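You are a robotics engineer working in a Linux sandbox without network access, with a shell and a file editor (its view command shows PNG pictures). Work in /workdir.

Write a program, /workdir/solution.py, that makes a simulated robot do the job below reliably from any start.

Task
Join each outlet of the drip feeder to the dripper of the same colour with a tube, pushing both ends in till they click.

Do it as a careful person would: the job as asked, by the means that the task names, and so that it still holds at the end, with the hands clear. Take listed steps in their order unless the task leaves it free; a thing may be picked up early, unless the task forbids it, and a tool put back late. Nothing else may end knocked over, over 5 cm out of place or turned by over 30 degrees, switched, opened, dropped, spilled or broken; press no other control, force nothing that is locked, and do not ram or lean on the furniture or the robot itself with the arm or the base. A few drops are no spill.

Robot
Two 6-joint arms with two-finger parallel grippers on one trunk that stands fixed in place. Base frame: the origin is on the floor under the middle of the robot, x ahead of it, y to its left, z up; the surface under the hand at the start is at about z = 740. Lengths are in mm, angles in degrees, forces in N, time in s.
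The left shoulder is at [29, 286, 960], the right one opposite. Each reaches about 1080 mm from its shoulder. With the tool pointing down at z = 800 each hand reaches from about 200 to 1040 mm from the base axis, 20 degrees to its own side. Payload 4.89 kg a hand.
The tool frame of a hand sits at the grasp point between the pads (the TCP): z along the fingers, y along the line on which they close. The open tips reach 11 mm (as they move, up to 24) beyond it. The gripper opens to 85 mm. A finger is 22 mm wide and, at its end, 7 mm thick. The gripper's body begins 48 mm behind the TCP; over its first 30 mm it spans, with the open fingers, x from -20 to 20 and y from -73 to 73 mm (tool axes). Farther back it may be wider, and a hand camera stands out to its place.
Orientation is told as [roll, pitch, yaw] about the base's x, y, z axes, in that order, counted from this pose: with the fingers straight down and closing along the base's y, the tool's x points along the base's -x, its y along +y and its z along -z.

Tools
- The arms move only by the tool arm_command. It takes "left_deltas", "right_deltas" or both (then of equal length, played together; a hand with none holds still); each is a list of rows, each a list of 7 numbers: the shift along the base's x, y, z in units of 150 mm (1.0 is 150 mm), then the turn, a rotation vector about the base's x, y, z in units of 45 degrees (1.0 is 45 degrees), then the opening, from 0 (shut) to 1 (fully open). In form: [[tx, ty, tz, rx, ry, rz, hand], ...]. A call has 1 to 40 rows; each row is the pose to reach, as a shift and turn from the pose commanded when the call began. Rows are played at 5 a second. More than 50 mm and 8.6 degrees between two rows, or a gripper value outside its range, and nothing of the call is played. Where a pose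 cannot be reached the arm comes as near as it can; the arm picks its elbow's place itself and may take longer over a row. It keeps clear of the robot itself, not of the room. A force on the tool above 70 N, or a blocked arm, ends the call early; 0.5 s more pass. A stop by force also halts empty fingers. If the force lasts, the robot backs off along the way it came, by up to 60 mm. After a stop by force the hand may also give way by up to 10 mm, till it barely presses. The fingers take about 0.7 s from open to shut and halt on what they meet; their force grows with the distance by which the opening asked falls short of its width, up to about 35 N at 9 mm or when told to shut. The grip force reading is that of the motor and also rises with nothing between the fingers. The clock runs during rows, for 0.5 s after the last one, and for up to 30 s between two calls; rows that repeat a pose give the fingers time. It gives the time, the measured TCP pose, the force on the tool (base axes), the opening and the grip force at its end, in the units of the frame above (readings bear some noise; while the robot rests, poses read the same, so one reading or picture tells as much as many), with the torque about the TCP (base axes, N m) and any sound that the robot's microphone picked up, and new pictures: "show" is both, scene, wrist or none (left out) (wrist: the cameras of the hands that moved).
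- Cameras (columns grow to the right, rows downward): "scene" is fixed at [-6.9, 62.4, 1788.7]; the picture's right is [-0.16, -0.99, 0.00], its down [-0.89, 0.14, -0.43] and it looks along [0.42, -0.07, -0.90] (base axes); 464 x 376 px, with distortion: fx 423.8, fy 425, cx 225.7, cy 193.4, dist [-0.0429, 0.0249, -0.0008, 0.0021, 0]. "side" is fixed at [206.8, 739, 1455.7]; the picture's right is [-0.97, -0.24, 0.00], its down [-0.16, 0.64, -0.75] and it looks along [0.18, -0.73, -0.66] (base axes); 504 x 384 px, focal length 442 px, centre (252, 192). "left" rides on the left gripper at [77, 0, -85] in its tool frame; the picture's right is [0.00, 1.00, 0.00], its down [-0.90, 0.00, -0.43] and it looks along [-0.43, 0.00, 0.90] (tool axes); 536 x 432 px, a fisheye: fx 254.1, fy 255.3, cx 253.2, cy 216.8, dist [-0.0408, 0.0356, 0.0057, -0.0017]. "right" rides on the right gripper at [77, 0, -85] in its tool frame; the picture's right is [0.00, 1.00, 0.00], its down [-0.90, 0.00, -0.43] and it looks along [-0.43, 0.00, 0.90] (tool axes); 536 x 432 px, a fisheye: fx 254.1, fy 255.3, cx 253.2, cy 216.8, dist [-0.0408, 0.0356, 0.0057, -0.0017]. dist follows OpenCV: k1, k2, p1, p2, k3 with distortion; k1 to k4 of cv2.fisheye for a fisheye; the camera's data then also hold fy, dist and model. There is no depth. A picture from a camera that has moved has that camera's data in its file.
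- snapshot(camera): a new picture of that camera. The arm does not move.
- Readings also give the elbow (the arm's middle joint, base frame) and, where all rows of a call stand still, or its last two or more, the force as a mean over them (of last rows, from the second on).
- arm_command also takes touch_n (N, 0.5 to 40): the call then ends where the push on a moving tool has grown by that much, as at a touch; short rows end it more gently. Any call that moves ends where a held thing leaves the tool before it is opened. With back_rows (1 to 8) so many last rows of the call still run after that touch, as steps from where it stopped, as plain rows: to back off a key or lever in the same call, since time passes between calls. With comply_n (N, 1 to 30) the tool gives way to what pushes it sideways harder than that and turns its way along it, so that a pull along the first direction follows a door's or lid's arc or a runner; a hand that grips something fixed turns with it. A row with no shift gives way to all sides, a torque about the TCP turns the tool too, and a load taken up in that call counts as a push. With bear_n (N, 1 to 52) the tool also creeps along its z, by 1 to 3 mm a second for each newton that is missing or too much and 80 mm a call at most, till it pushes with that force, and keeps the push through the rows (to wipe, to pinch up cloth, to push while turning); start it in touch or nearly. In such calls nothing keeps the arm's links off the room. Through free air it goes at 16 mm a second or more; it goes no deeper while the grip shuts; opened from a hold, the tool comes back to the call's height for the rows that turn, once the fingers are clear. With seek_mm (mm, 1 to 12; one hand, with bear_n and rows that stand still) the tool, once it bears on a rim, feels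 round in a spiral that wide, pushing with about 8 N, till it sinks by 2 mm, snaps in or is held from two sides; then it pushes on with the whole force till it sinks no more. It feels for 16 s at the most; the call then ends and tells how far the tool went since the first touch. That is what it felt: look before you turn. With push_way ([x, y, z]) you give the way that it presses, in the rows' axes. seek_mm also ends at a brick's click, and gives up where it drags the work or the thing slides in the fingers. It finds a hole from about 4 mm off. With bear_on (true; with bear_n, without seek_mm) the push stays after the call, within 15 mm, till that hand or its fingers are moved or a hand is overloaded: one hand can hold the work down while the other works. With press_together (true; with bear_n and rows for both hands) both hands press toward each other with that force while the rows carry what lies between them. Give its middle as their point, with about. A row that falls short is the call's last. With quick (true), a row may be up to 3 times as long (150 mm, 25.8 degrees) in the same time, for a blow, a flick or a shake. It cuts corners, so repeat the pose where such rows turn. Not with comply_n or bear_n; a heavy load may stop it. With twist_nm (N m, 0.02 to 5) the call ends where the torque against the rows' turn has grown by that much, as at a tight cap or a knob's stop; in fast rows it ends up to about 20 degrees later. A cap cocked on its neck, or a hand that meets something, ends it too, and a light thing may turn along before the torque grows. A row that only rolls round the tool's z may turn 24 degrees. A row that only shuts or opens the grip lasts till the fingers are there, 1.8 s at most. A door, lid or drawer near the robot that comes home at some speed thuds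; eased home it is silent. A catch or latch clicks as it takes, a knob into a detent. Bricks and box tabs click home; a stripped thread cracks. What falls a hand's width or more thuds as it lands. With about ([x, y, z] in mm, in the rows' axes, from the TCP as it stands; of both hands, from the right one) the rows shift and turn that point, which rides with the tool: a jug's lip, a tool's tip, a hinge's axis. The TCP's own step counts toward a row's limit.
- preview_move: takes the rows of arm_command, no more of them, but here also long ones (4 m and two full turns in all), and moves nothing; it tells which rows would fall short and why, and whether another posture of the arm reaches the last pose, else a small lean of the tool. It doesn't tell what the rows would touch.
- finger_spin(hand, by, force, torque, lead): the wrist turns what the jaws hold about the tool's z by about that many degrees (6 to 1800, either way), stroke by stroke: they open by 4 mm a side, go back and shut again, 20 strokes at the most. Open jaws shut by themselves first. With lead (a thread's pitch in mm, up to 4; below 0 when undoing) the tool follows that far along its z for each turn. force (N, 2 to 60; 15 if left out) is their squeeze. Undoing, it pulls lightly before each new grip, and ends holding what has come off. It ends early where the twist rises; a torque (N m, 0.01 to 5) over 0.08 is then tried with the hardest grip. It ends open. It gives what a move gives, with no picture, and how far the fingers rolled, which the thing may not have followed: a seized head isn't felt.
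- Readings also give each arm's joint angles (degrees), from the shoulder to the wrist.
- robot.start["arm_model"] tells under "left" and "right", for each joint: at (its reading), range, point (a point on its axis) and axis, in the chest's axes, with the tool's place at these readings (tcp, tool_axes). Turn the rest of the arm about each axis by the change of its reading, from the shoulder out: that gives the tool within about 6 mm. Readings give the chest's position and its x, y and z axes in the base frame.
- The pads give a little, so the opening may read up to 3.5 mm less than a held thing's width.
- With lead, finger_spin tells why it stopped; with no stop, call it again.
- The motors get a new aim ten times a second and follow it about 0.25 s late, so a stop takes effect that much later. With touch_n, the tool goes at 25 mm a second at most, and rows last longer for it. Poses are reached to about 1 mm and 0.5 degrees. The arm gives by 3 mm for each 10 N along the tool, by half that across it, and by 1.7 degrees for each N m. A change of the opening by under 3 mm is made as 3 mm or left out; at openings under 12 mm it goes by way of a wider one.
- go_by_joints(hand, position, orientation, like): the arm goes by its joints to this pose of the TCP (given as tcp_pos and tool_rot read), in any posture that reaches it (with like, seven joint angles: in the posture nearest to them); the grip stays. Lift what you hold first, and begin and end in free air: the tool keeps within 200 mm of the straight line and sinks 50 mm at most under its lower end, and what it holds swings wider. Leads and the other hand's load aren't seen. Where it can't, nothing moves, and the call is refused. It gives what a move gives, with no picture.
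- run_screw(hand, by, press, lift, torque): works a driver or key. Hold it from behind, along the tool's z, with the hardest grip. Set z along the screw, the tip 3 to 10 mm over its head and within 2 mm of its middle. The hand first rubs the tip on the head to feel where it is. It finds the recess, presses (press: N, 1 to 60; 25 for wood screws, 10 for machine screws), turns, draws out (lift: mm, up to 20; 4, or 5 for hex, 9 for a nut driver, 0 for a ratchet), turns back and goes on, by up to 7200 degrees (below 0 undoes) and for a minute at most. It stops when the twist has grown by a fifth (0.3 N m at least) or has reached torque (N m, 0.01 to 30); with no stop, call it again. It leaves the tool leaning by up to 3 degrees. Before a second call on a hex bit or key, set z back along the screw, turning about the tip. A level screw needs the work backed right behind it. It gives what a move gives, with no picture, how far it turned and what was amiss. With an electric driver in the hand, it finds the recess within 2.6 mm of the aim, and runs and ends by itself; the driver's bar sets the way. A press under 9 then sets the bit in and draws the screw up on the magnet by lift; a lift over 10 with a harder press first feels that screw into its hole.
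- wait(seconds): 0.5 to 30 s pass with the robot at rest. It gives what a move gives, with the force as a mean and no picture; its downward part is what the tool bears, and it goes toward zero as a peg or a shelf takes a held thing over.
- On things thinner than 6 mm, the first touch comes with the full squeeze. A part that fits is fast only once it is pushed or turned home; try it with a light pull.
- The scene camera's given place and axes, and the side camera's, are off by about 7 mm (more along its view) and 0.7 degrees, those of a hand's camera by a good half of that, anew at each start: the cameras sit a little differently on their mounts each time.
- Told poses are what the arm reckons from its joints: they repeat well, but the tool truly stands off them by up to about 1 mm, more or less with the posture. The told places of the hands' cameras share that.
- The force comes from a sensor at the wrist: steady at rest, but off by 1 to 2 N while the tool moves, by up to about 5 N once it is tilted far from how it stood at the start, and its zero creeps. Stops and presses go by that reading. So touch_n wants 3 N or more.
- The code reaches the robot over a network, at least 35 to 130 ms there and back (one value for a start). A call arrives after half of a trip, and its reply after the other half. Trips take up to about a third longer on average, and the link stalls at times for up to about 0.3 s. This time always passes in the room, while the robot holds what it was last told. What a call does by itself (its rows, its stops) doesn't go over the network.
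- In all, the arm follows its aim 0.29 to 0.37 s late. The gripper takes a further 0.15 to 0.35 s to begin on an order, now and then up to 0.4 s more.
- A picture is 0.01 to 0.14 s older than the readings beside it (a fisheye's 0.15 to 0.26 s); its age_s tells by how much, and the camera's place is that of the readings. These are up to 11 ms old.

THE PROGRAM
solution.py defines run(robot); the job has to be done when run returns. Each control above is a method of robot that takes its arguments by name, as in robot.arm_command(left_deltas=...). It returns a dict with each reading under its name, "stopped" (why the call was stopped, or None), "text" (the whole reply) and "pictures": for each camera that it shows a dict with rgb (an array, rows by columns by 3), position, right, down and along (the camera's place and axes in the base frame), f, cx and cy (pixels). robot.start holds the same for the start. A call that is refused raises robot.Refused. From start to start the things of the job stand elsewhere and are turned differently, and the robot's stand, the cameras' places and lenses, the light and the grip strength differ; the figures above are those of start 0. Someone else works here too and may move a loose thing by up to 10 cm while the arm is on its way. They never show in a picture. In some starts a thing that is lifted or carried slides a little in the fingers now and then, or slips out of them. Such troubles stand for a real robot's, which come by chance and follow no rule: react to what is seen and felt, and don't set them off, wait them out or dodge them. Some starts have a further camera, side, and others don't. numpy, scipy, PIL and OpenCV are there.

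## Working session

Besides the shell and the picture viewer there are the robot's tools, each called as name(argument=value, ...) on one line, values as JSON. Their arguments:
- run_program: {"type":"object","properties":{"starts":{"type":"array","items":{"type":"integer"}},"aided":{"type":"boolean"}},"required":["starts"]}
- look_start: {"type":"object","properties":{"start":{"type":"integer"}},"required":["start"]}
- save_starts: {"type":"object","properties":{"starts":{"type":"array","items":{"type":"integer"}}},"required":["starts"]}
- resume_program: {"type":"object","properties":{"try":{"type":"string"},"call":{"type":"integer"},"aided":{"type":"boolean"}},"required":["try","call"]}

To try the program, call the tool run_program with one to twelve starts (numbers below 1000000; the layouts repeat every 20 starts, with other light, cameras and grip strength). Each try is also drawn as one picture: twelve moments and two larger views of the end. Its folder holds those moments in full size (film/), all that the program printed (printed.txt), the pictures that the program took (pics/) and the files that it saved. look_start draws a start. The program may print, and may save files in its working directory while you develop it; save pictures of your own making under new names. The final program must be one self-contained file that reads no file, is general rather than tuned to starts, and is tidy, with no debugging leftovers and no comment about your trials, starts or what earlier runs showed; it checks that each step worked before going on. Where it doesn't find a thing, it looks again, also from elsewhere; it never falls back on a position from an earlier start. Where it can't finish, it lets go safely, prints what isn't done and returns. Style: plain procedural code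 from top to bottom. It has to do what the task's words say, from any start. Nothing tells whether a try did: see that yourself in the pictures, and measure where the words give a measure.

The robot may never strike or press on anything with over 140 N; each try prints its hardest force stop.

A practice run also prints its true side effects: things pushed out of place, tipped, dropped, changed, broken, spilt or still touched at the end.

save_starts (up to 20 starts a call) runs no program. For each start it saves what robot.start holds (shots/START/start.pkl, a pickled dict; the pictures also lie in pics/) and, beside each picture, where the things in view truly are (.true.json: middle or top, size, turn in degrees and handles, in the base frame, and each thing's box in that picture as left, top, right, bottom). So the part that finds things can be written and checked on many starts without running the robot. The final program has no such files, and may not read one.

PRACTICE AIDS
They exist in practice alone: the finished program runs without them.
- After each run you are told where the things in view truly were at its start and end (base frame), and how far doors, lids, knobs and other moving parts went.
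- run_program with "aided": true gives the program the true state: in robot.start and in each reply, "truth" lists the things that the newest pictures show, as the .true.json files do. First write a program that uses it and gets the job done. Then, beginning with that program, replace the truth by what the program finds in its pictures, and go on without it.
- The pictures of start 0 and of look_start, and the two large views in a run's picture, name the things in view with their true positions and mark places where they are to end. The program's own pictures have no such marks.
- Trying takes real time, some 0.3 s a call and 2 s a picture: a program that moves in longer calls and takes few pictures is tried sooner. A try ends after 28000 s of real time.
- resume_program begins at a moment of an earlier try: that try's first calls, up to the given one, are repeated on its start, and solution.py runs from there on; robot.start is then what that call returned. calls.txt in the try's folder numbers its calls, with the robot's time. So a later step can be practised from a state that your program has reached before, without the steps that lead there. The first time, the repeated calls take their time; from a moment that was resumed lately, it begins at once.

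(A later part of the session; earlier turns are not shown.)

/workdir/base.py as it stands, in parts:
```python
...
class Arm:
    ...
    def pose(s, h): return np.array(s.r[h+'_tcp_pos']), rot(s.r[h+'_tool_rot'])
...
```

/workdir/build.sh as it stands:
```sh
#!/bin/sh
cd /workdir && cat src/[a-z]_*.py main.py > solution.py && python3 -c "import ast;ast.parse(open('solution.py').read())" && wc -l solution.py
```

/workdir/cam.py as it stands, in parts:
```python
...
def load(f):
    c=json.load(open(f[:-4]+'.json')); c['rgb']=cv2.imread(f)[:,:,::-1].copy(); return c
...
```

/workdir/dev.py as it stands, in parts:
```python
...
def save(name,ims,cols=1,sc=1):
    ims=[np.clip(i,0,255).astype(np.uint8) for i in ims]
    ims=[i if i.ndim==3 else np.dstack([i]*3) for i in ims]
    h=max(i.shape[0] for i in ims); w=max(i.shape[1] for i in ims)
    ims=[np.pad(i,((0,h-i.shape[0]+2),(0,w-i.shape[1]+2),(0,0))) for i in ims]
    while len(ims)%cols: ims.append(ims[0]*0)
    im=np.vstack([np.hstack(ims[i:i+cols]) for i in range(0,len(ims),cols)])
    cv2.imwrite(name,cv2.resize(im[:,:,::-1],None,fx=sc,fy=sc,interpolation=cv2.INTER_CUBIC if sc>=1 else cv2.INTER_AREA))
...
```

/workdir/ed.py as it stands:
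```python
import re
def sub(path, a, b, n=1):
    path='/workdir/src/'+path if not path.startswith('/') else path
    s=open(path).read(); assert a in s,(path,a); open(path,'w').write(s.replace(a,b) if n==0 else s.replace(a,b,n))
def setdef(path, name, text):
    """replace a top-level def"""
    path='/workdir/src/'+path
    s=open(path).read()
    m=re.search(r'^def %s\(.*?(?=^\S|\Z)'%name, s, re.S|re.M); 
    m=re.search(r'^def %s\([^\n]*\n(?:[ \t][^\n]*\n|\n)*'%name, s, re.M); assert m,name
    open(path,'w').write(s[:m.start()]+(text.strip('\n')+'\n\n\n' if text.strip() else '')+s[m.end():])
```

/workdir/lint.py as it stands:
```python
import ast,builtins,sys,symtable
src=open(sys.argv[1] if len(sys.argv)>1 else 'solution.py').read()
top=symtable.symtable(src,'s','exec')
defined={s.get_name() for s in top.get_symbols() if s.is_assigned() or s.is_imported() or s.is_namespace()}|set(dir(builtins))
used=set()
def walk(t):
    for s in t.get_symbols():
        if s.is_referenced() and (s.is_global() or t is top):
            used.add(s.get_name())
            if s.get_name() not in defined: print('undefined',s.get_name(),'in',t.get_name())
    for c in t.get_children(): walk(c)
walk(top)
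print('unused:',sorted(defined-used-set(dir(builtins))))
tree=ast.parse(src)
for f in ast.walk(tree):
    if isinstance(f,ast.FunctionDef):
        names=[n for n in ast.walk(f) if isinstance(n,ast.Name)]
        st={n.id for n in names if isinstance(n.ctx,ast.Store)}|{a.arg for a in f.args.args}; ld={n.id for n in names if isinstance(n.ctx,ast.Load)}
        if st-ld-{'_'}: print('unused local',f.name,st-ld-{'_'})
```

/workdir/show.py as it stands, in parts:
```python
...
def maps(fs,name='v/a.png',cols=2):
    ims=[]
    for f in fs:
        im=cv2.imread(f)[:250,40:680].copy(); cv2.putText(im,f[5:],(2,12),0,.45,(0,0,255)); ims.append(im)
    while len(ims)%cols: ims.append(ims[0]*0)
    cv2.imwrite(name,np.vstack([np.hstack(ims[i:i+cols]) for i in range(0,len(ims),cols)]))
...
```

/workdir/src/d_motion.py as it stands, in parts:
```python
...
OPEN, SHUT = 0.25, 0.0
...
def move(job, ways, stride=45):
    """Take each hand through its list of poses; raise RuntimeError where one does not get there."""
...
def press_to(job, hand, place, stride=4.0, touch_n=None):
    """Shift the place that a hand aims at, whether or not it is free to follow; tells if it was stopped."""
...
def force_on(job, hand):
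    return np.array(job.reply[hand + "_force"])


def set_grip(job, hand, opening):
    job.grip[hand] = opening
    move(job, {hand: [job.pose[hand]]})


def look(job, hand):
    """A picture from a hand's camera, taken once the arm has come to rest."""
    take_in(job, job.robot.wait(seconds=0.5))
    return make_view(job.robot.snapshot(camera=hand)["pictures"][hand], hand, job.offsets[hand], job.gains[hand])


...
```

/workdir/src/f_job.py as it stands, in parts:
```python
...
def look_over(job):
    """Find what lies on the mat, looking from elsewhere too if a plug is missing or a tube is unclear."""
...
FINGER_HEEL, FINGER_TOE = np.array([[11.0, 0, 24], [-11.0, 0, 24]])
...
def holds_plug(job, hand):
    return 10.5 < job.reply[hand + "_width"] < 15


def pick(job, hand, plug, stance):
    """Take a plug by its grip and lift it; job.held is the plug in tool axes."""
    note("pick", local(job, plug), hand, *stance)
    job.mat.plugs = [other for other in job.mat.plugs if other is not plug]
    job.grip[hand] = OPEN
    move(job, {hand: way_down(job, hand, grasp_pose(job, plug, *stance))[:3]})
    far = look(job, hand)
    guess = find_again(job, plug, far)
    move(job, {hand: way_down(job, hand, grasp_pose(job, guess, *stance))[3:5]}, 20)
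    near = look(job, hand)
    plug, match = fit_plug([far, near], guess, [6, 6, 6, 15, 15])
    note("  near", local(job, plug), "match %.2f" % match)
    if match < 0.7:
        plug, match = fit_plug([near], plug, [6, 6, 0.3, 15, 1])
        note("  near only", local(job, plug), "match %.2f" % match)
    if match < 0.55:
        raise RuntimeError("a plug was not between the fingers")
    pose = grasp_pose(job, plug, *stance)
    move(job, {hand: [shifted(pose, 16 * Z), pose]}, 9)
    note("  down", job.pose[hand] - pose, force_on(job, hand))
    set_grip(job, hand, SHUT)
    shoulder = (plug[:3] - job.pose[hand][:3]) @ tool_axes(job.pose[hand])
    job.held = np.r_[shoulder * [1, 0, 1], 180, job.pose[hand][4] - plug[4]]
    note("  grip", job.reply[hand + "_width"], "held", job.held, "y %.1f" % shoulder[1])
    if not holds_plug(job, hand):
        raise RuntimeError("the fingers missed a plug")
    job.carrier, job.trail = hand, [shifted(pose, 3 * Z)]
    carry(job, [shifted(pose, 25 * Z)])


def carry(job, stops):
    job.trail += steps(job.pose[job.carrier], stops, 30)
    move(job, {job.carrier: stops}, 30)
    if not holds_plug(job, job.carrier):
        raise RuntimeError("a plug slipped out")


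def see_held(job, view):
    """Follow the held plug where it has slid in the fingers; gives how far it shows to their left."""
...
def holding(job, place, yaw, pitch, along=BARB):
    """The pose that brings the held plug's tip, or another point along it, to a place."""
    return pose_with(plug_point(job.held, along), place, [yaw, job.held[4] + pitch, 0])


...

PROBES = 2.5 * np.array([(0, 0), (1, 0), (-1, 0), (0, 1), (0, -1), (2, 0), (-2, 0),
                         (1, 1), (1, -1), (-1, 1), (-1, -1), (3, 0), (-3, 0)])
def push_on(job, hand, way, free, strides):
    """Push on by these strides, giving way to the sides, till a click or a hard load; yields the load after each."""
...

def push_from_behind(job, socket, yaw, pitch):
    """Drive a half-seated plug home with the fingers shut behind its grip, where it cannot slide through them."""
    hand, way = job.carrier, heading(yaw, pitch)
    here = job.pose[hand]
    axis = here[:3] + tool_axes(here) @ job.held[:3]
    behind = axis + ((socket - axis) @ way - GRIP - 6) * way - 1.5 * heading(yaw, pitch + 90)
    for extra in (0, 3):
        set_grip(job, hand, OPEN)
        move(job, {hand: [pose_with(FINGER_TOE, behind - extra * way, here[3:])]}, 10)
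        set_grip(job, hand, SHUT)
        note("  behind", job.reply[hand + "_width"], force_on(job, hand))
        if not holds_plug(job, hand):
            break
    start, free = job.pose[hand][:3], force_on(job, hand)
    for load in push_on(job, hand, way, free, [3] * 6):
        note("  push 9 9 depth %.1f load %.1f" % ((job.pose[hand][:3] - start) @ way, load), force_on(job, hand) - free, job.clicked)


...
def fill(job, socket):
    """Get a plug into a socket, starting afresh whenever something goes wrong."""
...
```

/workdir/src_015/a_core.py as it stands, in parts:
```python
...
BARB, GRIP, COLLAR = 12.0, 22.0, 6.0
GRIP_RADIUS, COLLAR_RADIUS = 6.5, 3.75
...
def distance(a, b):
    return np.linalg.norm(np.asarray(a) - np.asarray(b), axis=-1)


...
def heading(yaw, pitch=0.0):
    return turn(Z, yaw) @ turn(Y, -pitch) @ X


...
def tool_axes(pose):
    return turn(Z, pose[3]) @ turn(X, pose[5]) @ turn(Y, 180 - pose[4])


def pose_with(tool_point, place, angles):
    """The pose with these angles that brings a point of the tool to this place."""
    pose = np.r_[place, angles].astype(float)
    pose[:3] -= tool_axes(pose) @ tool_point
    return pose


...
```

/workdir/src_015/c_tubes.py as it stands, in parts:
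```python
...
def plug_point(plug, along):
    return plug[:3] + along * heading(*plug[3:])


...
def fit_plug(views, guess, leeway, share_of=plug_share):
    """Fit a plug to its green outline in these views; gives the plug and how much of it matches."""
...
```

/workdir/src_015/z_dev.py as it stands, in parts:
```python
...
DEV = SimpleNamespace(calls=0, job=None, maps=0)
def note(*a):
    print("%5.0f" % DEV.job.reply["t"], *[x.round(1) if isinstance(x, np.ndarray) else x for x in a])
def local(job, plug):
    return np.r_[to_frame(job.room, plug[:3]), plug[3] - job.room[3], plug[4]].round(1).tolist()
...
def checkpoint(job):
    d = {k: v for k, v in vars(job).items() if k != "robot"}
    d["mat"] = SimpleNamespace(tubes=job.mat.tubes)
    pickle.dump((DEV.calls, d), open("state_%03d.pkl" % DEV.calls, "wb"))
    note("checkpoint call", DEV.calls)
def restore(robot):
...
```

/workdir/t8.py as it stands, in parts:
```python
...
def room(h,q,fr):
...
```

resume_program(try="015_start0", call=225)

```text
start 0: the program ran to its end; ended at 472 s after 90 calls; force stops 0; side effects: none; picture: runs/017_start0/film.png
truly, at the start (base frame, mm): drip tube middle [371.0, 228.0, 752.0]; tube end middle [346.0, 352.0, 755.0], turned 42.0 degrees; tube end middle [390.0, 353.0, 755.0], turned 33.0 degrees; drip tube middle [377.0, -57.0, 752.0]; tube end middle [352.0, 67.0, 755.0], turned 42.0 degrees; tube end middle [396.0, 68.0, 755.0], turned 33.0 degrees; drip tube middle [384.0, -342.0, 752.0]; tube end middle [359.0, -218.0, 755.0], turned 42.0 degrees; tube end middle [403.0, -217.0, 755.0], turned 33.0 degrees; drip tube middle [459.0, 230.0, 752.0]; tube end middle [434.0, 354.0, 755.0], turned 42.0 degrees; tube end middle [478.0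, 355.0, 755.0], turned 33.0 degrees; drip tube middle [465.0, -55.0, 752.0]; tube end middle [440.0, 69.0, 755.0], turned 42.0 degrees; tube end middle [484.0, 70.0, 755.0], turned 33.0 degrees; drip tube middle [472.0, -340.0, 752.0]
truly, at the end (base frame, mm): drip tube middle [371.0, 228.0, 752.0]; tube end middle [346.0, 352.0, 756.0], turned 13.0 degrees; tube end middle [390.0, 353.0, 756.0], turned 12.0 degrees; drip tube middle [462.0, 123.0, 851.0]; tube end middle [570.0, 185.0, 840.0], turned -102.0 degrees; tube end middle [535.0, 40.0, 791.0], turned 140.0 degrees; drip tube middle [575.0, -153.0, 833.0]; tube end middle [579.0, -224.0, 839.0], turned -3.0 degrees; tube end middle [537.0, -80.0, 791.0], turned -5.0 degrees; drip tube middle [459.0, 230.0, 752.0]; tube end middle [434.0, 354.0, 756.0], turned 12.0 degrees; tube end middle [478.0, 355.0, 756.0], turned 13.0 degrees; drip tube middle [504.0, 177.0, 831.0]; tube end middle [566.0, 345.0, 839.0], turned -107.0 degrees; tube end middle [535.0, 1.0, 791.0], turned 85.0 degrees; drip tube middle [537.0, -260.0, 804.0]
  335 restored /workdir/runs/015_start0/state_225.pkl
  342 over 3 tubes sure 1.00 []
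  342 drag right [-190.7 -236.    24. ] [-164.9  -96.    24. ] yaw -90 spin 2
  352   grip 3.9 [-0.2 -1.6  0.8]
  357 checkpoint call 237
  364 over 3 tubes sure 0.94 []
  364 pick [-102.3, -62.9, 6.5, 81.0, 0.0] right 15 0 82.5
  370   fit [-102.3, -61.6, 7.4, 82.8, 1.3] match 0.89
  374   near [-102.3, -61.5, 6.8, 82.4, -0.3] match 0.91
  376   down [ 0.3 -0.3  0.2 -0.  -0.1  0.1] [0.1 0.4 0.2]
  377   grip 12.9 held [-14.4   0.   25.1 180.   15. ] y 0.6
  378 outlet 1 50 55
  384   in hand [ 0.  -0.6  1.2 -0.   2.2] tip 1.7 match 0.78
  384   socket [-0.   0.9  0.5] clarity 0.36 drift 0.6
  391   hold [-6.2  8.  39.3] [ 75. -40. 125.] -15 15
  395   push 0.0 0.0 depth 2.2 load 2.9 [-1.2  0.5] False
  396   push 0.0 0.0 depth 3.2 load 6.3 [ 1.8 -1.8] False
  397   push 0.0 0.0 depth 6.0 load 6.6 [-0.8 -0.1] False
  399   push 0.0 0.0 depth 7.3 load 12.7 [ 0.  -1.2] False
  403   behind 7.4 [-1.4  0.2  1.5]
  404   push 9 9 depth -0.0 load 6.5 [-6.5  0.1  1.9] False
  405   push 9 9 depth 0.9 load 14.3 [-14.3  -1.3   1.7] False
  406   push 9 9 depth 4.9 load 11.0 [-11.    0.9   0.1] True
  411 checkpoint call 274
  415 over 2 tubes sure 1.00 [[-166.5, 60.3, 6.5, 81.0, 0.0]]
  415 pick [-166.5, 60.3, 6.5, 81.0, 0.0] right 32 0 82.5
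  423   fit [-165.4, 58.7, 7.4, 76.4, -4.3] match 0.89
  428   near [-164.9, 60.8, 5.8, 76.9, -2.0] match 0.89
  429   down [-0.3  0.6  0.2 -0.  -0.2 -0.3] [ 1.2  0.5 -0.2]
  431   grip 12.9 held [-10.3  -0.   30.7 180.   31.8] y -0.4
  432 dripper 3 yaw 172.5 room 21 height 110
  443   in hand [-0.  -1.9  2.4 -0.  -0.7] tip 2.2 match 0.74
  443   socket [-1.9  1.4 -0. ] clarity 0.82 drift 1.9
  446   push 0.0 0.0 depth 2.8 load 0.8 [-0.9  1.5] False
  447   push 0.0 0.0 depth 4.3 load 4.0 [0.2 1.1] False
  448   push 0.0 0.0 depth 6.9 load 4.9 [-1.1  0.8] False
  450   push 0.0 0.0 depth 8.0 load 10.0 [2.1 1.3] False
  451   push 0.0 0.0 depth 8.7 load 13.2 [ 0.  -1.6] False
  455   behind 7.4 [-4.7  1.3  4.5]
  456   push 9 9 depth 0.1 load 6.9 [-1.8  0.2  6.9] False
  458   push 9 9 depth 0.6 load 12.7 [-0.2  0.  12.7] False
  459   push 9 9 depth 4.6 load 10.2 [ 1.5 -0.1 10.2] True
  462 checkpoint call 308
  471 over 2 tubes sure 1.00 []

  471 filled [0, 1, 3, 4, 6, 8, 9, 10]
```

```bash
cd /workdir && ls runs | tail -3 && ls runs/017_start0 && head -3 runs/017_start0/calls.txt && tail -3 runs/017_start0/calls.txt && python3 - <<'EOF'
from dev import *
fs=sorted(glob.glob('runs/017_start0/pics/*.png'))
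print([f.split('/')[-1] for f in fs])
sc=[f for f in fs if 'scene' in f][-1]
save('v/a.png',[cv2.imread(f)[:,:,::-1] for f in (sc,[f for f in fs if 'right' in f][-1])],2,1.1)
EOF
```

```text
016_start22
016_start23
017_start0
calls.txt
film
film.png
map_0342.png
map_0363.png
map_0415.png
map_0471.png
pics
printed.txt
solution.py
state_237.pkl
state_274.pkl
state_308.pkl
1 1.4 s wait
2 1.6 s snapshot
3 2.7 s wait
313 471.4 s wait
314 471.5 s snapshot
315 472.2 s snapshot
['264_left.png', '266_right.png', '267_scene.png', '277_left.png', '279_right.png', '280_scene.png', '283_right.png', '286_right.png', '292_right.png', '316_left.png', '318_right.png', '319_scene.png', '322_right.png', '325_right.png', '333_right.png', '353_left.png', '355_right.png', '356_scene.png']
```

View /workdir/v/a.png

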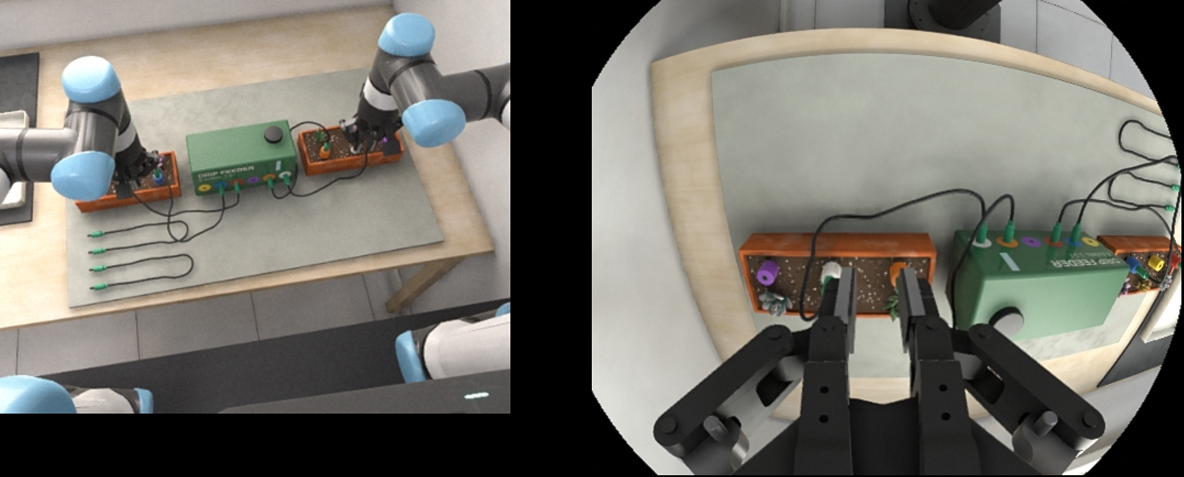

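```bash
cd /workdir && cat > main.py <<'EOF'
TRIES, MAX_TROUBLES, FORCE = 4, 1, False
def run(robot):
    job = restore(robot)
    try:
        for number in (1, 5):
            fill(job, job.outlet_for[number])
            fill(job, 6 + number)
        look_over(job)
    except Exception:
        print(traceback.format_exc()[-500:])
    note("filled", sorted(map(int, job.filled)))
EOF
./build.sh
```

```text
1283 solution.py
```

resume_program(try="017_start0", call=308)

```text
start 0: the program ran to its end; ended at 661 s after 149 calls; force stops 0; side effects: dr pump is still touched; dr tube1 is still touched; dr tube4 is still touched; picture: runs/018_start0/film.png
truly, at the start (base frame, mm): drip tube middle [371.0, 228.0, 752.0]; tube end middle [346.0, 352.0, 755.0], turned 42.0 degrees; tube end middle [390.0, 353.0, 755.0], turned 33.0 degrees; drip tube middle [377.0, -57.0, 752.0]; tube end middle [352.0, 67.0, 755.0], turned 42.0 degrees; tube end middle [396.0, 68.0, 755.0], turned 33.0 degrees; drip tube middle [384.0, -342.0, 752.0]; tube end middle [359.0, -218.0, 755.0], turned 42.0 degrees; tube end middle [403.0, -217.0, 755.0], turned 33.0 degrees; drip tube middle [459.0, 230.0, 752.0]; tube end middle [434.0, 354.0, 755.0], turned 42.0 degrees; tube end middle [478.0, 355.0, 755.0], turned 33.0 degrees; drip tube middle [465.0, -55.0, 752.0]; tube end middle [440.0, 69.0, 755.0], turned 42.0 degrees; tube end middle [484.0, 70.0, 755.0], turned 33.0 degrees; drip tube middle [472.0, -340.0, 752.0]
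truly, at the end (base frame, mm): drip tube middle [320.0, 10.0, 683.0]; tube end middle [320.0, 10.0, 494.0], turned -83.0 degrees; tube end middle [474.0, 27.0, 756.0], turned -86.0 degrees; drip tube middle [535.0, 87.0, 862.0]; tube end middle [571.0, 186.0, 840.0], turned -101.0 degrees; tube end middle [544.0, 43.0, 791.0], turned 99.0 degrees; drip tube middle [575.0, -151.0, 832.0]; tube end middle [580.0, -224.0, 839.0], turned -3.0 degrees; tube end middle [540.0, -77.0, 791.0], turned 138.0 degrees; drip tube middle [388.0, 26.0, 752.0]; tube end middle [333.0, 159.0, 756.0], turned 4.0 degrees; tube end middle [509.0, 120.0, 756.0], turned -33.0 degrees; drip tube middle [531.0, 177.0, 829.0]; tube end middle [567.0, 346.0, 839.0], turned -107.0 degrees; tube end middle [543.0, 4.0, 791.0], turned 81.0 degrees; drip tube middle [537.0, -257.0, 804.0]
.1 load 34.9 [-34.9   1.2   0.1] False
Trying again: a plug did not go into its socket
  562 checkpoint call 374
  564 over 1 tubes sure -1.00 []
  568 over 1 tubes sure -1.00 []
  573 over 1 tubes sure -1.00 []
  578 over 1 tubes sure -1.00 []
  580 drag left [-82.5 156.8  24. ] [-160.   -39.2   24. ] yaw -6 spin 1
  586   grip 4.3 [0.7 0.5 1. ]
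  592 checkpoint call 401
  597 over 1 tubes sure -0.04 [[-26.7, 48.7, 6.5, -1.5, 0.0]]
  601 over 1 tubes sure -0.04 [[-40.7, 55.2, 6.5, -166.5, 0.0]]
  606 over 1 tubes sure -0.06 [[-37.0, 59.4, 6.5, 6.0, 0.0]]
  610 over 1 tubes sure -0.04 [[-27.2, 29.7, 6.5, -31.5, 0.0]]
  612 pick [-58.7, 169.7, 6.5, 73.5, 0.0] left 15 0 75.0
  617   fit [-57.1, 169.0, 7.7, 67.7, -3.9] match 0.82
  621   near [-55.8, 171.0, 5.8, 68.1, -5.1] match 0.88
  623   down [-0.4  0.   0.1  0.1 -0.1  0.3] [-0.3 -0.1  0.4]
  624   grip 13.3 held [-14.4  -0.   24.8 180.   14.9] y -0.5
  625 outlet 5 50 55
  630   in hand [-0.  -0.9 -0.  -0.  -2.2] tip -0.5 match 0.85
  630   socket [-0.   2.4  6.4] clarity 0.41 drift 0.9
  637   hold [-4.2 -9.7 39.5] [ 75.  80. 125.] -15 15
  643   push 0.0 0.0 depth 3.6 load 0.0 [ 0.2 -0.5] False
  644   push 0.0 0.0 depth 5.8 load 0.5 [ 0.  -1.2] False
  645   push 0.0 0.0 depth 8.3 load 0.7 [ 0.  -0.4] False
  646   push 0.0 0.0 depth 11.5 load 0.9 [-0.1  0. ] False
  647   push 0.0 0.0 depth 14.0 load 1.8 [-0.3 -1.1] False
  648   push 0.0 0.0 depth 14.5 load 9.4 [ 1.2 -0.6] False
  649   push 0.0 0.0 depth 15.0 load 18.4 [2.8 1.7] False
  654   behind 0.0 [ 1.5  0.5 -0.3]
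  655   push 9 9 depth 2.3 load 0.5 [-0.5  0.2  0.2] False
  656   push 9 9 depth 5.8 load 1.2 [-1.2 -0.3 -0.1] False
  657   push 9 9 depth 8.8 load 1.0 [-1.  -1.5 -0.6] False
  658   push 9 9 depth 11.8 load 0.6 [-0.6 -0.9  0.1] False
  660   push 9 9 depth 14.3 load 1.4 [-1.4  0.  -0.1] False
  661   push 9 9 depth 17.5 load 2.0 [-2.  -1.2 -0.6] False
Trying again: a plug did not go into its socket
ve exception, another exception occurred:

Traceback (most recent call last):
  File "solution.py", line 1278, in run
    fill(job, job.outlet_for[number])
    ~~~~^^^^^^^^^^^^^^^^^^^^^^^^^^^^^
  File "solution.py", line 1202, in fill
    dev_trouble()
    ~~~~~~~~~~~^^
  File "solution.py", line 1244, in dev_trouble
    if DEV.troubles > MAX_TROUBLES: raise SystemError("too many troubles")
                                    ^^^^^^^^^^^^^^^^^^^^^^^^^^^^^^^^^^^^^^
SystemError: too many troubles

  661 filled [0, 1, 3, 4, 6, 8, 9, 10]
```

```bash
cd /workdir; python3 show.py 018_start0 | cut -c1-420 | head -14; python3 - <<'EOF'
from show import *
from dev import *
fs=sorted(glob.glob('runs/018_start0/map_*.png')); print(fs)
maps([fs[0],fs[1],fs[2],fs[6]],'v/b.png')
fs=sorted(glob.glob('runs/018_start0/pics/*.png')); print([f.split('/')[-1] for f in fs])
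L=[f for f in fs if 'left' in f]
save('v/a.png',[cv2.imread(f)[:,:,::-1] for f in L[2:6]],2,1)
EOF
```

```text
462 restored /workdir/runs/017_start0/state_308.pkl
471 over 2 tubes sure 1.00 []
471 drag left [-171.9 158 24 ] [-160 -38.1 24 ] yaw -0 spin 1 | grip 4.3 [-0.1 0.1 1.1] | checkpoint call 321
489 over 2 tubes sure 0.90 []
489 pick [-118.3 180.7 6.5 88.5 0.0] left 15 0 90.0 | fit [-115.5 183.0 10.5 82.3 3.7] match 0.72 | near [-114.9 183.5 8.3 81.4 -1.6] match 0.89 | down [0.4 0 0.2 -0.1 0 0.1] [-0.9 0 0.7] | grip 12.9 held [-14 0 25.1 180 15 ] y 0.3
504 outlet 5 50 55 | in hand [0 -0.1 3.4 0 7 ] tip 4.8 match 0.70 | socket [0 0.4 0.7] clarity 0.40 drift 0.1 | hold [-4.4 -9.4 40.6] [75 80 125.] -15 15
     push (0,0) 1.3/5 2.6/9 (2.5,0) 1.1/7 1.3/12 (-2.5,0) 2.6/2 3.8/5 6.5/10 6.7/18 7.4/21 8.1/28 11.5/28
543 behind 8.2 [1.4 0.2 0.1]
     push (9,9) 0.1/8 0.8/15 1.2/23 1.5/28 2.1/35
Trying again: a plug did not go into its socket | checkpoint call 374
564 over 1 tubes sure -1.00 []
568 over 1 tubes sure -1.00 []
573 over 1 tubes sure -1.00 []
578 over 1 tubes sure -1.00 []
['runs/018_start0/map_0471.png', 'runs/018_start0/map_0489.png', 'runs/018_start0/map_0564.png', 'runs/018_start0/map_0568.png', 'runs/018_start0/map_0573.png', 'runs/018_start0/map_0577.png', 'runs/018_start0/map_0596.png', 'runs/018_start0/map_0601.png', 'runs/018_start0/map_0605.png', 'runs/018_start0/map_0610.png']
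['356_left.png', '358_right.png', '359_scene.png', '368_left.png', '370_right.png', '371_scene.png', '374_left.png', '377_left.png', '383_left.png', '422_left.png', '424_right.png', '427_left.png', '429_right.png', '432_left.png', '435_right.png', '438_left.png', '440_right.png', '441_scene.png', '451_left.png', '453_right.png', '456_left.png', '458_right.png', '461_left.png', '463_right.png', '466_left.png', '469_right.png', '470_scene.png', '474_left.png', '477_left.png', '483_left.png']
```

View /workdir/v/b.png

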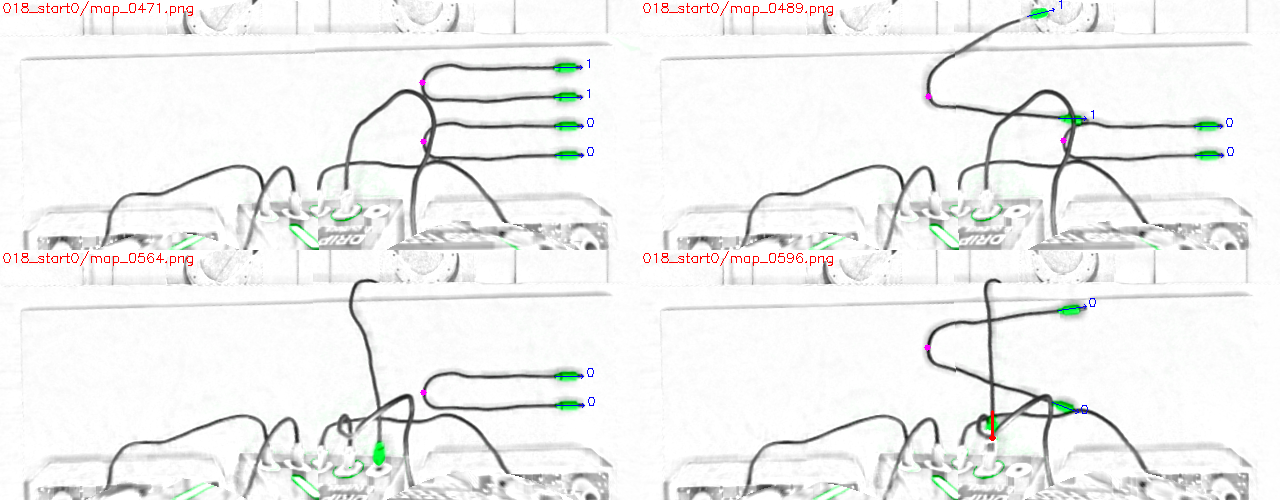

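View /workdir/v/a.png

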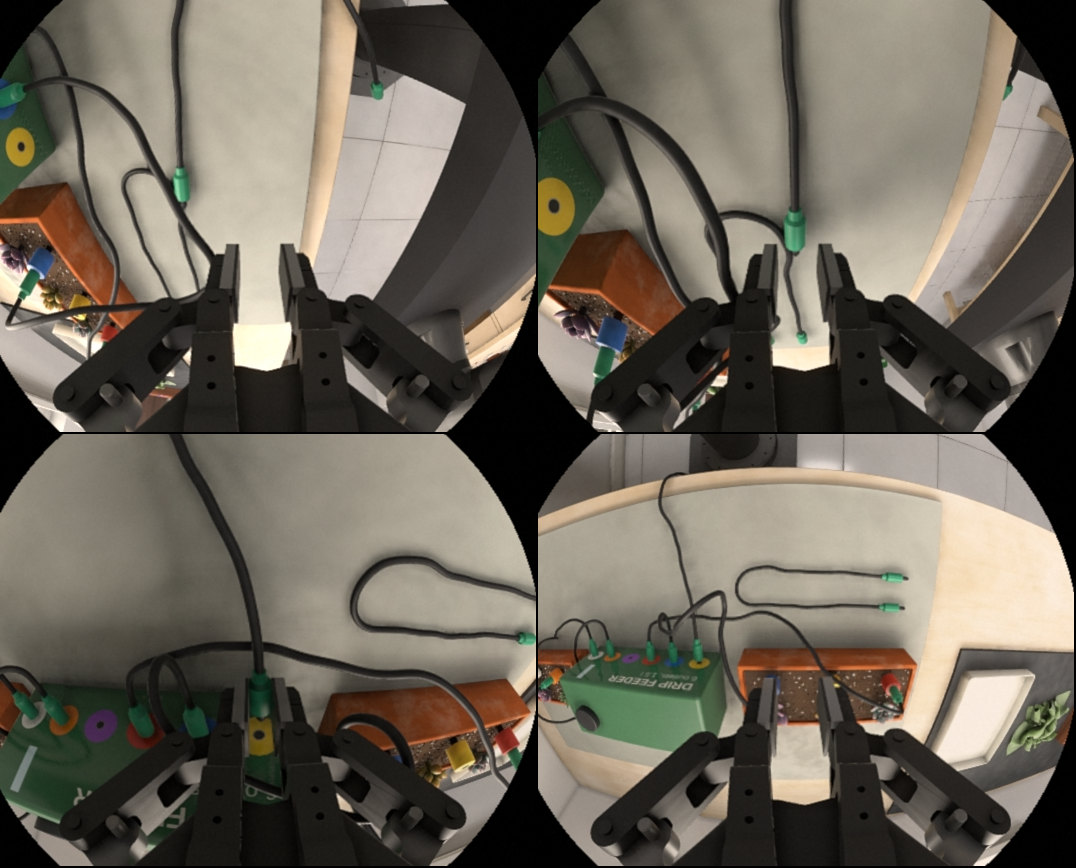

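```bash
cd /workdir && python3 - <<'EOF'
import json,glob
t=json.load(open(sorted(glob.glob('shots/0/pics/*left.true.json'))[0]))
th=t['things'] if isinstance(t,dict) else t
print([x for x in th if x['name']=='tube end'][0])
EOF
cat > main.py <<'EOF'
TRIES, MAX_TROUBLES, FORCE = 4, 1, False
def push_home(job, socket, yaw, pitch):
    job.socket = socket
    carry(job, [holding(job, socket - 6 * heading(yaw), yaw, 0)])
    checkpoint(job)
    raise SystemError
def run(robot):
    job = restore(robot)
    try:
        fill(job, job.outlet_for[2])
    except SystemError:
        pass
EOF
./build.sh
```

```text
{'name': 'tube end', 'centre': [346.0, 352.0, 755.0], 'size': [13.0, 13.0, 42.0], 'yaw': 42.0, 'tilt': 90, 'foot_top_z': [749.0, 762.0], 'box': [350, 42, 376, 54]}
1284 solution.py
```

resume_program(try="015_start0", call=43)

```text
start 0: the program ran to its end; ended at 90 s after 23 calls; force stops 0; side effects: dr pump is still touched; dr tube4 b is still touched; picture: runs/019_start0/film.png
truly, at the start (base frame, mm): drip tube middle [371.0, 228.0, 752.0]; tube end middle [346.0, 352.0, 755.0], turned 42.0 degrees; tube end middle [390.0, 353.0, 755.0], turned 33.0 degrees; drip tube middle [377.0, -57.0, 752.0]; tube end middle [352.0, 67.0, 755.0], turned 42.0 degrees; tube end middle [396.0, 68.0, 755.0], turned 33.0 degrees; drip tube middle [384.0, -342.0, 752.0]; tube end middle [359.0, -218.0, 755.0], turned 42.0 degrees; tube end middle [403.0, -217.0, 755.0], turned 33.0 degrees; drip tube middle [459.0, 230.0, 752.0]; tube end middle [434.0, 354.0, 755.0], turned 42.0 degrees; tube end middle [478.0, 355.0, 755.0], turned 33.0 degrees; drip tube middle [465.0, -55.0, 752.0]; tube end middle [440.0, 69.0, 755.0], turned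 42.0 degrees; tube end middle [484.0, 70.0, 755.0], turned 33.0 degrees; drip tube middle [472.0, -340.0, 752.0]
truly, at the end (base frame, mm): drip tube middle [371.0, 228.0, 752.0]; tube end middle [346.0, 352.0, 755.0], turned 42.0 degrees; tube end middle [390.0, 353.0, 755.0], turned 33.0 degrees; drip tube middle [377.0, -57.0, 752.0]; tube end middle [352.0, 67.0, 755.0], turned 81.0 degrees; tube end middle [396.0, 68.0, 755.0], turned 63.0 degrees; drip tube middle [384.0, -342.0, 752.0]; tube end middle [359.0, -218.0, 755.0], turned 42.0 degrees; tube end middle [403.0, -217.0, 755.0], turned 33.0 degrees; drip tube middle [459.0, 230.0, 752.0]; tube end middle [434.0, 354.0, 755.0], turned 42.0 degrees; tube end middle [478.0, 355.0, 755.0], turned 33.0 degrees; drip tube middle [436.0, -76.0, 758.0]; tube end middle [439.0, 47.0, 756.0], turned -9.0 degrees; tube end middle [517.0, -1.0, 789.0], turned 63.0 degrees; drip tube middle [472.0, -340.0, 752.0]
   56 restored /workdir/runs/015_start0/state_043.pkl
   60 over 6 tubes sure 0.93 []
   60 pick [-57.4, 99.6, 6.5, 88.5, 0.0] left 15 -10 90.0
   68   fit [-58.4, 99.4, 7.6, 88.2, -4.7] match 0.90
   72   near [-58.4, 99.8, 7.0, 87.8, -7.2] match 0.87
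   74   down [ 0.   0.7  0.3 -0.   0.  -0.2] [-0.6  0.2  0.1]
   75   grip 12.9 held [-13.5   0.   25.1 180.   15. ] y 0.1
   76 outlet 3 50 55
   82   in hand [ 0.  -0.7  1.4 -0.   0.9] tip 1.6 match 0.80
   82   socket [-0.   0.5  0.3] clarity 0.26 drift 0.7
   88   hold [-6.8 -9.2 43.2] [ 75.   0. 125.] -15 15
   90 checkpoint call 66
```

```bash
cd /workdir && cat > main.py <<'EOF'
TRIES, MAX_TROUBLES, FORCE = 4, 1, False
def true_plug(job):
    job.robot.snapshot(camera="side"); job.robot.snapshot(camera="left")
    th = DEV.truth["things"] if isinstance(DEV.truth, dict) else DEV.truth
    c = [t for t in th if t["name"] == "tube end"]
    t = min(c, key=lambda t: distance(t["centre"], job.socket))
    return np.array(t["centre"]) - job.socket, t["tilt"], t["foot_top_z"]
def run(robot):
    job = restore(robot)
    hand, yaw = "left", job.feeder[3]
    way = heading(yaw)
    note("start", *true_plug(job))
    for dp, dy in ((0, 8), (10, 0), (-10, 0), (0, -5), (5, 0), (-5, 0), (0, 0)):
        start = holding(job, job.socket + 0.8 * Z - 6 * way, yaw + dy, dp)
        move(job, {hand: [start]})
        free, job.clicked, log = force_on(job, hand), False, []
        m0 = np.array(job.reply["left_moment"])
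        for load in push_on(job, hand, way, free, (9, 2, 2, 2, 2, 2, 2, 2, 2, 2, 2)):
            depth = (job.pose[hand][:3] - start[:3]) @ way - 6
            log.append("%.1f/%.0f" % (depth, load))
            if (load > 7 and depth < 2) or load > 25:
                break
        note("trial", dp, dy, *log, job.clicked, force_on(job, hand) - free, str((np.array(job.reply["left_moment"]) - m0).round(2).tolist()), *true_plug(job))
        if job.clicked:
            break
        press_to(job, hand, start[:3])
        note("   back", force_on(job, hand) - free, *true_plug(job))
        try: see_held(job, look(job, hand))
        except RuntimeError: pass
    if job.clicked:
        press_to(job, hand, job.pose[hand][:3])
        p0 = job.pose[hand][:3]
        for k in range(6):
            press_to(job, hand, job.aim[hand] - 2.5 * way)
            note("pull", job.pose[hand][:3] - p0, force_on(job, hand) - free, job.reply.get("heard"))
EOF
./build.sh
```

```text
1307 solution.py
```

resume_program(try="019_start0", call=66, aided=true)

```text
start 0: the program crashed; ended at 152 s after 75 calls; force stops 0; side effects: dr pump is still touched; picture: runs/020_start0/film.png
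truly, at the start (base frame, mm): drip tube middle [371.0, 228.0, 752.0]; tube end middle [346.0, 352.0, 755.0], turned 42.0 degrees; tube end middle [390.0, 353.0, 755.0], turned 33.0 degrees; drip tube middle [377.0, -57.0, 752.0]; tube end middle [352.0, 67.0, 755.0], turned 42.0 degrees; tube end middle [396.0, 68.0, 755.0], turned 33.0 degrees; drip tube middle [384.0, -342.0, 752.0]; tube end middle [359.0, -218.0, 755.0], turned 42.0 degrees; tube end middle [403.0, -217.0, 755.0], turned 33.0 degrees; drip tube middle [459.0, 230.0, 752.0]; tube end middle [434.0, 354.0, 755.0], turned 42.0 degrees; tube end middle [478.0, 355.0, 755.0], turned 33.0 degrees; drip tube middle [465.0, -55.0, 752.0]; tube end middle [440.0, 69.0, 755.0], turned 42.0 degrees; tube end middle [484.0, 70.0, 755.0], turned 33.0 degrees; drip tube middle [472.0, -340.0, 752.0]
truly, at the end (base frame, mm): drip tube middle [371.0, 228.0, 752.0]; tube end middle [347.0, 352.0, 756.0], turned 13.0 degrees; tube end middle [391.0, 353.0, 756.0], turned 15.0 degrees; drip tube middle [368.0, -56.0, 752.0]; tube end middle [354.0, 70.0, 756.0], turned 91.0 degrees; tube end middle [398.0, 67.0, 756.0], turned 59.0 degrees; drip tube middle [384.0, -342.0, 752.0]; tube end middle [360.0, -218.0, 756.0], turned 12.0 degrees; tube end middle [404.0, -217.0, 756.0], turned 15.0 degrees; drip tube middle [459.0, 230.0, 752.0]; tube end middle [435.0, 354.0, 756.0], turned 13.0 degrees; tube end middle [479.0, 355.0, 756.0], turned 15.0 degrees; drip tube middle [439.0, -86.0, 752.0]; tube end middle [439.0, 46.0, 756.0], turned 99.0 degrees; tube end middle [522.0, 16.0, 756.0], turned 99.0 degrees; drip tube middle [472.0, -340.0, 752.0]
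   90 restored /workdir/runs/019_start0/state_066.pkl
   90 start [-27.3  -0.9  -2.6] 98 [778.0, 799.0]
   99 trial 0 8 1.4/3 2.7/7 3.3/11 4.0/14 5.5/16 5.7/20 5.8/26 False [-25.7   0.2   1.8] [-0.07, 0.59, 0.05] [-15.3  -2.9  -1.6] 94 [780.0, 799.0]
  101    back [1.2 0.9 0.5] [-26.3  -2.9  -1.6] 93 [781.0, 799.0]
  102   in hand [ 0.  -1.   2.2 -0.   2.2] tip 2.7 match 0.48
  111 trial 10 0 1.8/3 1.9/7 2.6/11 3.3/16 4.2/19 4.6/23 5.2/28 False [-28.2   1.   -0.8] [0.01, 0.5, 0.08] [-16.3   0.1  -7.6] 111 [770.0, 799.0]
  113    back [ 1.1 -0.3 -1.5] [-27.3  -0.9  -5.6] 109 [772.0, 801.0]
  115   in hand [-0.  -0.5  1.6  0.  -3. ] tip 1.0 match 0.53
  126 trial -10 0 2.0/2 3.5/4 5.9/5 6.1/9 6.8/13 7.3/17 8.1/21 8.6/24 9.9/27 False [-26.9  -0.2   1.7] [0.13, 0.57, 0.07] [-13.3   0.1   0.4] 86 [783.0, 802.0]
  128    back [-0.2  0.5  0.2] [-28.3  -0.9   0.4] 84 [782.0, 803.0]
  129   in hand [ 0.  -0.7  3.   0.   0.3] tip 3.0 match 0.41
  138 trial 0 -5 2.9/1 4.2/4 4.8/7 5.4/12 6.9/14 7.1/21 7.3/26 False [-25.8  -0.8   2.4] [0.06, 0.42, 0.02] [-15.3   1.1  -2.6] 96 [779.0, 799.0]
  140    back [0.8 0.4 0.6] [-27.3   1.1  -3.6] 96 [778.0, 798.0]
  141   in hand [ 0.  -0.7  3.5 -0.   0.4] tip 3.6 match 0.44
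  150 trial 5 0 2.6/1 3.9/5 4.2/11 4.6/13 5.6/18 5.9/21 6.9/25 False [-25.3   1.8   0.3] [0.04, 0.4, 0.04] [-16.3   0.1  -6.6] 108 [771.0, 799.0]
Traceback (most recent call last):
  File "solution.py", line 1298, in run
    press_to(job, hand, start[:3])
    ~~~~~~~~^^^^^^^^^^^^^^^^^^^^^^
  File "solution.py", line 607, in press_to
    raise RuntimeError(f"a push was stopped: {reply['stopped']}")
RuntimeError: a push was stopped: stopped in row 5 (left hand): the held thing left the tool; the commanded pose is now the measured one
```

```bash
cd /workdir && cat > p1.py <<'EOF'
from ed import *
setdef('f_job.py','push_on','')
setdef('f_job.py','push_from_behind','''
def feel_in(job, start, way, ways_across):
    """Push the held plug on from a place till it clicks, jams or slides; gives how deep it got."""
    hand = job.carrier
    press_to(job, hand, start)
    free, grip = force_on(job, hand), job.reply[hand + "_gripper_force"]
    for stride in (9, 2, 3, 3, 3, 2, 2, 2):
        felt = ways_across @ (force_on(job, hand) - free)
        press_to(job, hand, job.aim[hand] + stride * way + 0.25 * felt @ ways_across, 3)
        depth, load = (job.pose[hand][:3] - start) @ way - STANDOFF, (free - force_on(job, hand)) @ way
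        note("  push 0 0 depth %.1f load %.1f" % (depth, load), ways_across @ (force_on(job, hand) - free), job.clicked)
        if job.clicked or load > (7 if depth < 2.2 else 0.65 * grip if depth < 10.5 else 15):
            break
    return depth


def push_from_behind(job, socket, yaw, pitch):
    """Drive a half-seated plug home with the fingers shut behind its grip, rocking it if it sits askew."""
    hand, way, up = job.carrier, heading(yaw, pitch), heading(yaw, pitch + 90)
    here = job.pose[hand]
    shoulder = here[:3] + tool_axes(here) @ job.held[:3]
    behind = shoulder + ((socket - shoulder) @ way - GRIP - COLLAR) * way - 3 * up
    for extra in (0, 3):
        set_grip(job, hand, OPEN)
        move(job, {hand: [pose_with(FINGER_TOE, behind - extra * way, here[3:])]}, 10)
        set_grip(job, hand, SHUT)
        note("  behind", job.reply[hand + "_width"], force_on(job, hand))
        if not holds_plug(job, hand):
            break
    start, free = job.pose[hand][:3], force_on(job, hand)
    for rock in (0, 0, 0, 0, 2, 2, 2, -4, -2, -2, -2, -2, -2):
        felt = force_on(job, hand) - free
        if job.clicked or (job.pose[hand][:3] - start) @ way > 14:
            break
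        if felt @ up * np.sign(rock) > -6:
            press_to(job, hand, job.aim[hand] + rock * up + min(3.5, (27 + felt @ way) / 3) * way, 3)
            note("  push 9", rock, "depth %.1f load %.1f" % ((job.pose[hand][:3] - start) @ way, (free - force_on(job, hand)) @ way), (force_on(job, hand) - free) @ np.c_[up], job.clicked)
''')
setdef('f_job.py','push_home','''
def push_home(job, socket, yaw, pitch):
    """Push the held plug into a socket till it clicks, feeling round for the hole if need be."""
    hand, way = job.carrier, heading(yaw, pitch)
    ways_across = np.array([heading(yaw, pitch + 90), heading(yaw + 90)])
    start = holding(job, socket - STANDOFF * way, yaw, pitch)
    carry(job, [start])
    job.clicked = False
    for probe in PROBES:
        clear = start[:3] + probe @ ways_across
        note("  probe", probe)
        if feel_in(job, clear, way, ways_across) > 3.5:
            if not job.clicked:
                push_from_behind(job, socket, yaw, pitch)
            if not job.clicked:
                set_grip(job, hand, OPEN)
                move(job, {hand: [np.r_[clear + (STANDOFF + 7) * way, start[3:]]]}, 10)
                set_grip(job, hand, SHUT)
            break
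        press_to(job, hand, clear)
    if not (job.clicked or press_to(job, hand, clear, 2, touch_n=15)):
        raise RuntimeError("a plug did not go into its socket")
''')
sub('f_job.py','PROBES = 2.5','STANDOFF = 6\nPROBES = 2.5')
sub('f_job.py','''    if match < 0.55:
        raise RuntimeError("a plug was not between the fingers")
''','''    if match < 0.55:
        raise RuntimeError("a plug was not between the fingers")
    if abs(plug[4]) < 11 and plug[2] < job.room[2] + GRIP_RADIUS + 4:
        plug, match = fit_plug(views, np.r_[plug[:4], 0], [6, 6, 1, 15, 0.02])
        note("  near flat", local(job, plug), "match %.2f" % match)
''')
sub('f_job.py','''    near = look(job, hand)
    plug, match = fit_plug([far, near], guess, [6, 6, 6, 15, 15])
''','''    views = [far, look(job, hand)]
    plug, match = fit_plug(views, guess, [6, 6, 6, 15, 15])
''')
sub('f_job.py','''        plug, match = fit_plug([near], plug, [6, 6, 0.3, 15, 1])
''','''        views = views[1:]
        plug, match = fit_plug(views, plug, [6, 6, 0.3, 15, 1])
''')
sub('d_motion.py','''    job.grip[hand] = opening
    move(job, {hand: [job.pose[hand]]})''','''    """Ease off any push, then open or shut the fingers."""
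    if distance(job.aim[hand], job.pose[hand][:3]) > 2.5:
        press_to(job, hand, job.pose[hand][:3])
    job.grip[hand] = opening
    move(job, {hand: [job.pose[hand]]})''')
EOF
python3 p1.py; cat > main.py <<'EOF'
TRIES, MAX_TROUBLES = 4, 1
def true_plug(job):
    job.robot.snapshot(camera="side"); job.robot.snapshot(camera="left")
    th = DEV.truth["things"] if isinstance(DEV.truth, dict) else DEV.truth
    c = [t for t in th if t["name"] == "tube end"]
    t = min(c, key=lambda t: distance(t["centre"], job.socket))
    return np.array(t["centre"]) - job.socket, t["tilt"], t["foot_top_z"]
def run(robot):
    job = restore(robot)
    try: push_home(job, job.socket, job.feeder[3], 0)
    except RuntimeError as e: print(e)
    note("end", *true_plug(job))
    if job.clicked:
        hand = "left"
        press_to(job, hand, job.pose[hand][:3])
        p0, free = job.pose[hand][:3], force_on(job, hand)
        for k in range(5):
            press_to(job, hand, job.aim[hand] - 2.5 * heading(job.feeder[3]))
            note("pull", job.pose[hand][:3] - p0, force_on(job, hand) - free, job.reply.get("heard"))
        note("end", *true_plug(job))
EOF
./build.sh; python3 lint.py
```

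```text
1309 solution.py
unused: ['at_height', 'fill', 'new_job', 'run', 'survey', 'time', 'traceback', 'truth_held']
unused local truth_near {'job'}
unused local run {'k'}
```

resume_program(try="019_start0", call=66, aided=true)

```text
start 0: the program ran to its end; ended at 114 s after 25 calls; force stops 0; side effects: dr pump is still touched; dr tube4 b is still touched; dr tube4 is still touched; picture: runs/021_start0/film.png
truly, at the start (base frame, mm): drip tube middle [371.0, 228.0, 752.0]; tube end middle [346.0, 352.0, 755.0], turned 42.0 degrees; tube end middle [390.0, 353.0, 755.0], turned 33.0 degrees; drip tube middle [377.0, -57.0, 752.0]; tube end middle [352.0, 67.0, 755.0], turned 42.0 degrees; tube end middle [396.0, 68.0, 755.0], turned 33.0 degrees; drip tube middle [384.0, -342.0, 752.0]; tube end middle [359.0, -218.0, 755.0], turned 42.0 degrees; tube end middle [403.0, -217.0, 755.0], turned 33.0 degrees; drip tube middle [459.0, 230.0, 752.0]; tube end middle [434.0, 354.0, 755.0], turned 42.0 degrees; tube end middle [478.0, 355.0, 755.0], turned 33.0 degrees; drip tube middle [465.0, -55.0, 752.0]; tube end middle [440.0, 69.0, 755.0], turned 42.0 degrees; tube end middle [484.0, 70.0, 755.0], turned 33.0 degrees; drip tube middle [472.0, -340.0, 752.0]
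truly, at the end (base frame, mm): drip tube middle [371.0, 228.0, 752.0]; tube end middle [346.0, 352.0, 756.0], turned 22.0 degrees; tube end middle [390.0, 353.0, 756.0], turned 19.0 degrees; drip tube middle [376.0, -57.0, 752.0]; tube end middle [353.0, 67.0, 756.0], turned 62.0 degrees; tube end middle [397.0, 68.0, 756.0], turned 65.0 degrees; drip tube middle [384.0, -342.0, 752.0]; tube end middle [359.0, -218.0, 756.0], turned 21.0 degrees; tube end middle [403.0, -217.0, 756.0], turned 19.0 degrees; drip tube middle [459.0, 230.0, 752.0]; tube end middle [434.0, 354.0, 756.0], turned 22.0 degrees; tube end middle [478.0, 355.0, 756.0], turned 19.0 degrees; drip tube middle [437.0, -73.0, 760.0]; tube end middle [439.0, 48.0, 756.0], turned -11.0 degrees; tube end middle [523.0, 0.0, 790.0], turned 86.0 degrees; drip tube middle [472.0, -340.0, 752.0]
   90 restored /workdir/runs/019_start0/state_066.pkl
   91   probe [0. 0.]
   94   push 0 0 depth 2.0 load 3.0 [ 0.3 -1.1] False
   95   push 0 0 depth 3.1 load 4.9 [1.1 1.7] False
   96   push 0 0 depth 4.9 load 7.9 [2.1 0.3] False
   97   push 0 0 depth 5.3 load 14.1 [3.5 1.4] False
   98   push 0 0 depth 6.8 load 18.7 [ 1.7 -0.3] False
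   99   push 0 0 depth 7.4 load 22.5 [1.7 0.9] False
  100   push 0 0 depth 8.4 load 26.7 [ 1.8 -0.6] False
  106   behind 7.4 [ 0.1 -0.5 -0.9]
  107   push 9 0 depth 0.1 load 9.1 [2.3] False
  108   push 9 0 depth 4.2 load 10.9 [3.4] True
  108 end [-9.3  0.1 -1.6] 92 [782.0, 799.0]
  110 pull [-0.3  0.1  0.4] [ 8.  -0.9  0. ] None
  111 pull [-1.8 -0.1  0.2] [10.9  0.3 -0.3] None
  112 pull [-7.2 -0.7 -0.1] [5.3 0.8 0.5] None
  113 pull [-9.8 -0.5 -0.1] [ 2.6 -0.1 -0.2] pop
  114 pull [-12.5  -0.4  -0.5] [ 3.1 -0.1 -1.3] None
  114 end [-21.3   0.1  -1.6] 91 [782.0, 799.0]
```

```bash
cd /workdir && cat > p1.py <<'EOF'
from ed import *
sub('f_job.py','''    if not (job.clicked or press_to(job, hand, clear, 2, touch_n=15)):
        raise RuntimeError("a plug did not go into its socket")
''','''    if not job.clicked:
        press_to(job, hand, clear, 2)
        raise RuntimeError("a plug did not go into its socket")
''')
EOF
python3 p1.py; cat > main.py <<'EOF'
TRIES, MAX_TROUBLES = 4, 1
def true_plug(job):
    job.robot.snapshot(camera="side"); job.robot.snapshot(camera="left")
    th = DEV.truth["things"] if isinstance(DEV.truth, dict) else DEV.truth
    c = [t for t in th if t["name"] == "tube end"]
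    t = min(c, key=lambda t: distance(t["centre"], job.socket))
    return np.array(t["centre"]) - job.socket, t["tilt"], t["foot_top_z"]
def run(robot):
    job = restore(robot)
    tip = plug_point(job.held, BARB); job.held[4] += 7; job.held[:3] = tip - BARB * heading(*job.held[3:])
    try: push_home(job, job.socket, job.feeder[3], 0)
    except RuntimeError as e: print(e)
    note("end", *true_plug(job))
EOF
./build.sh
```

```text
1303 solution.py
```

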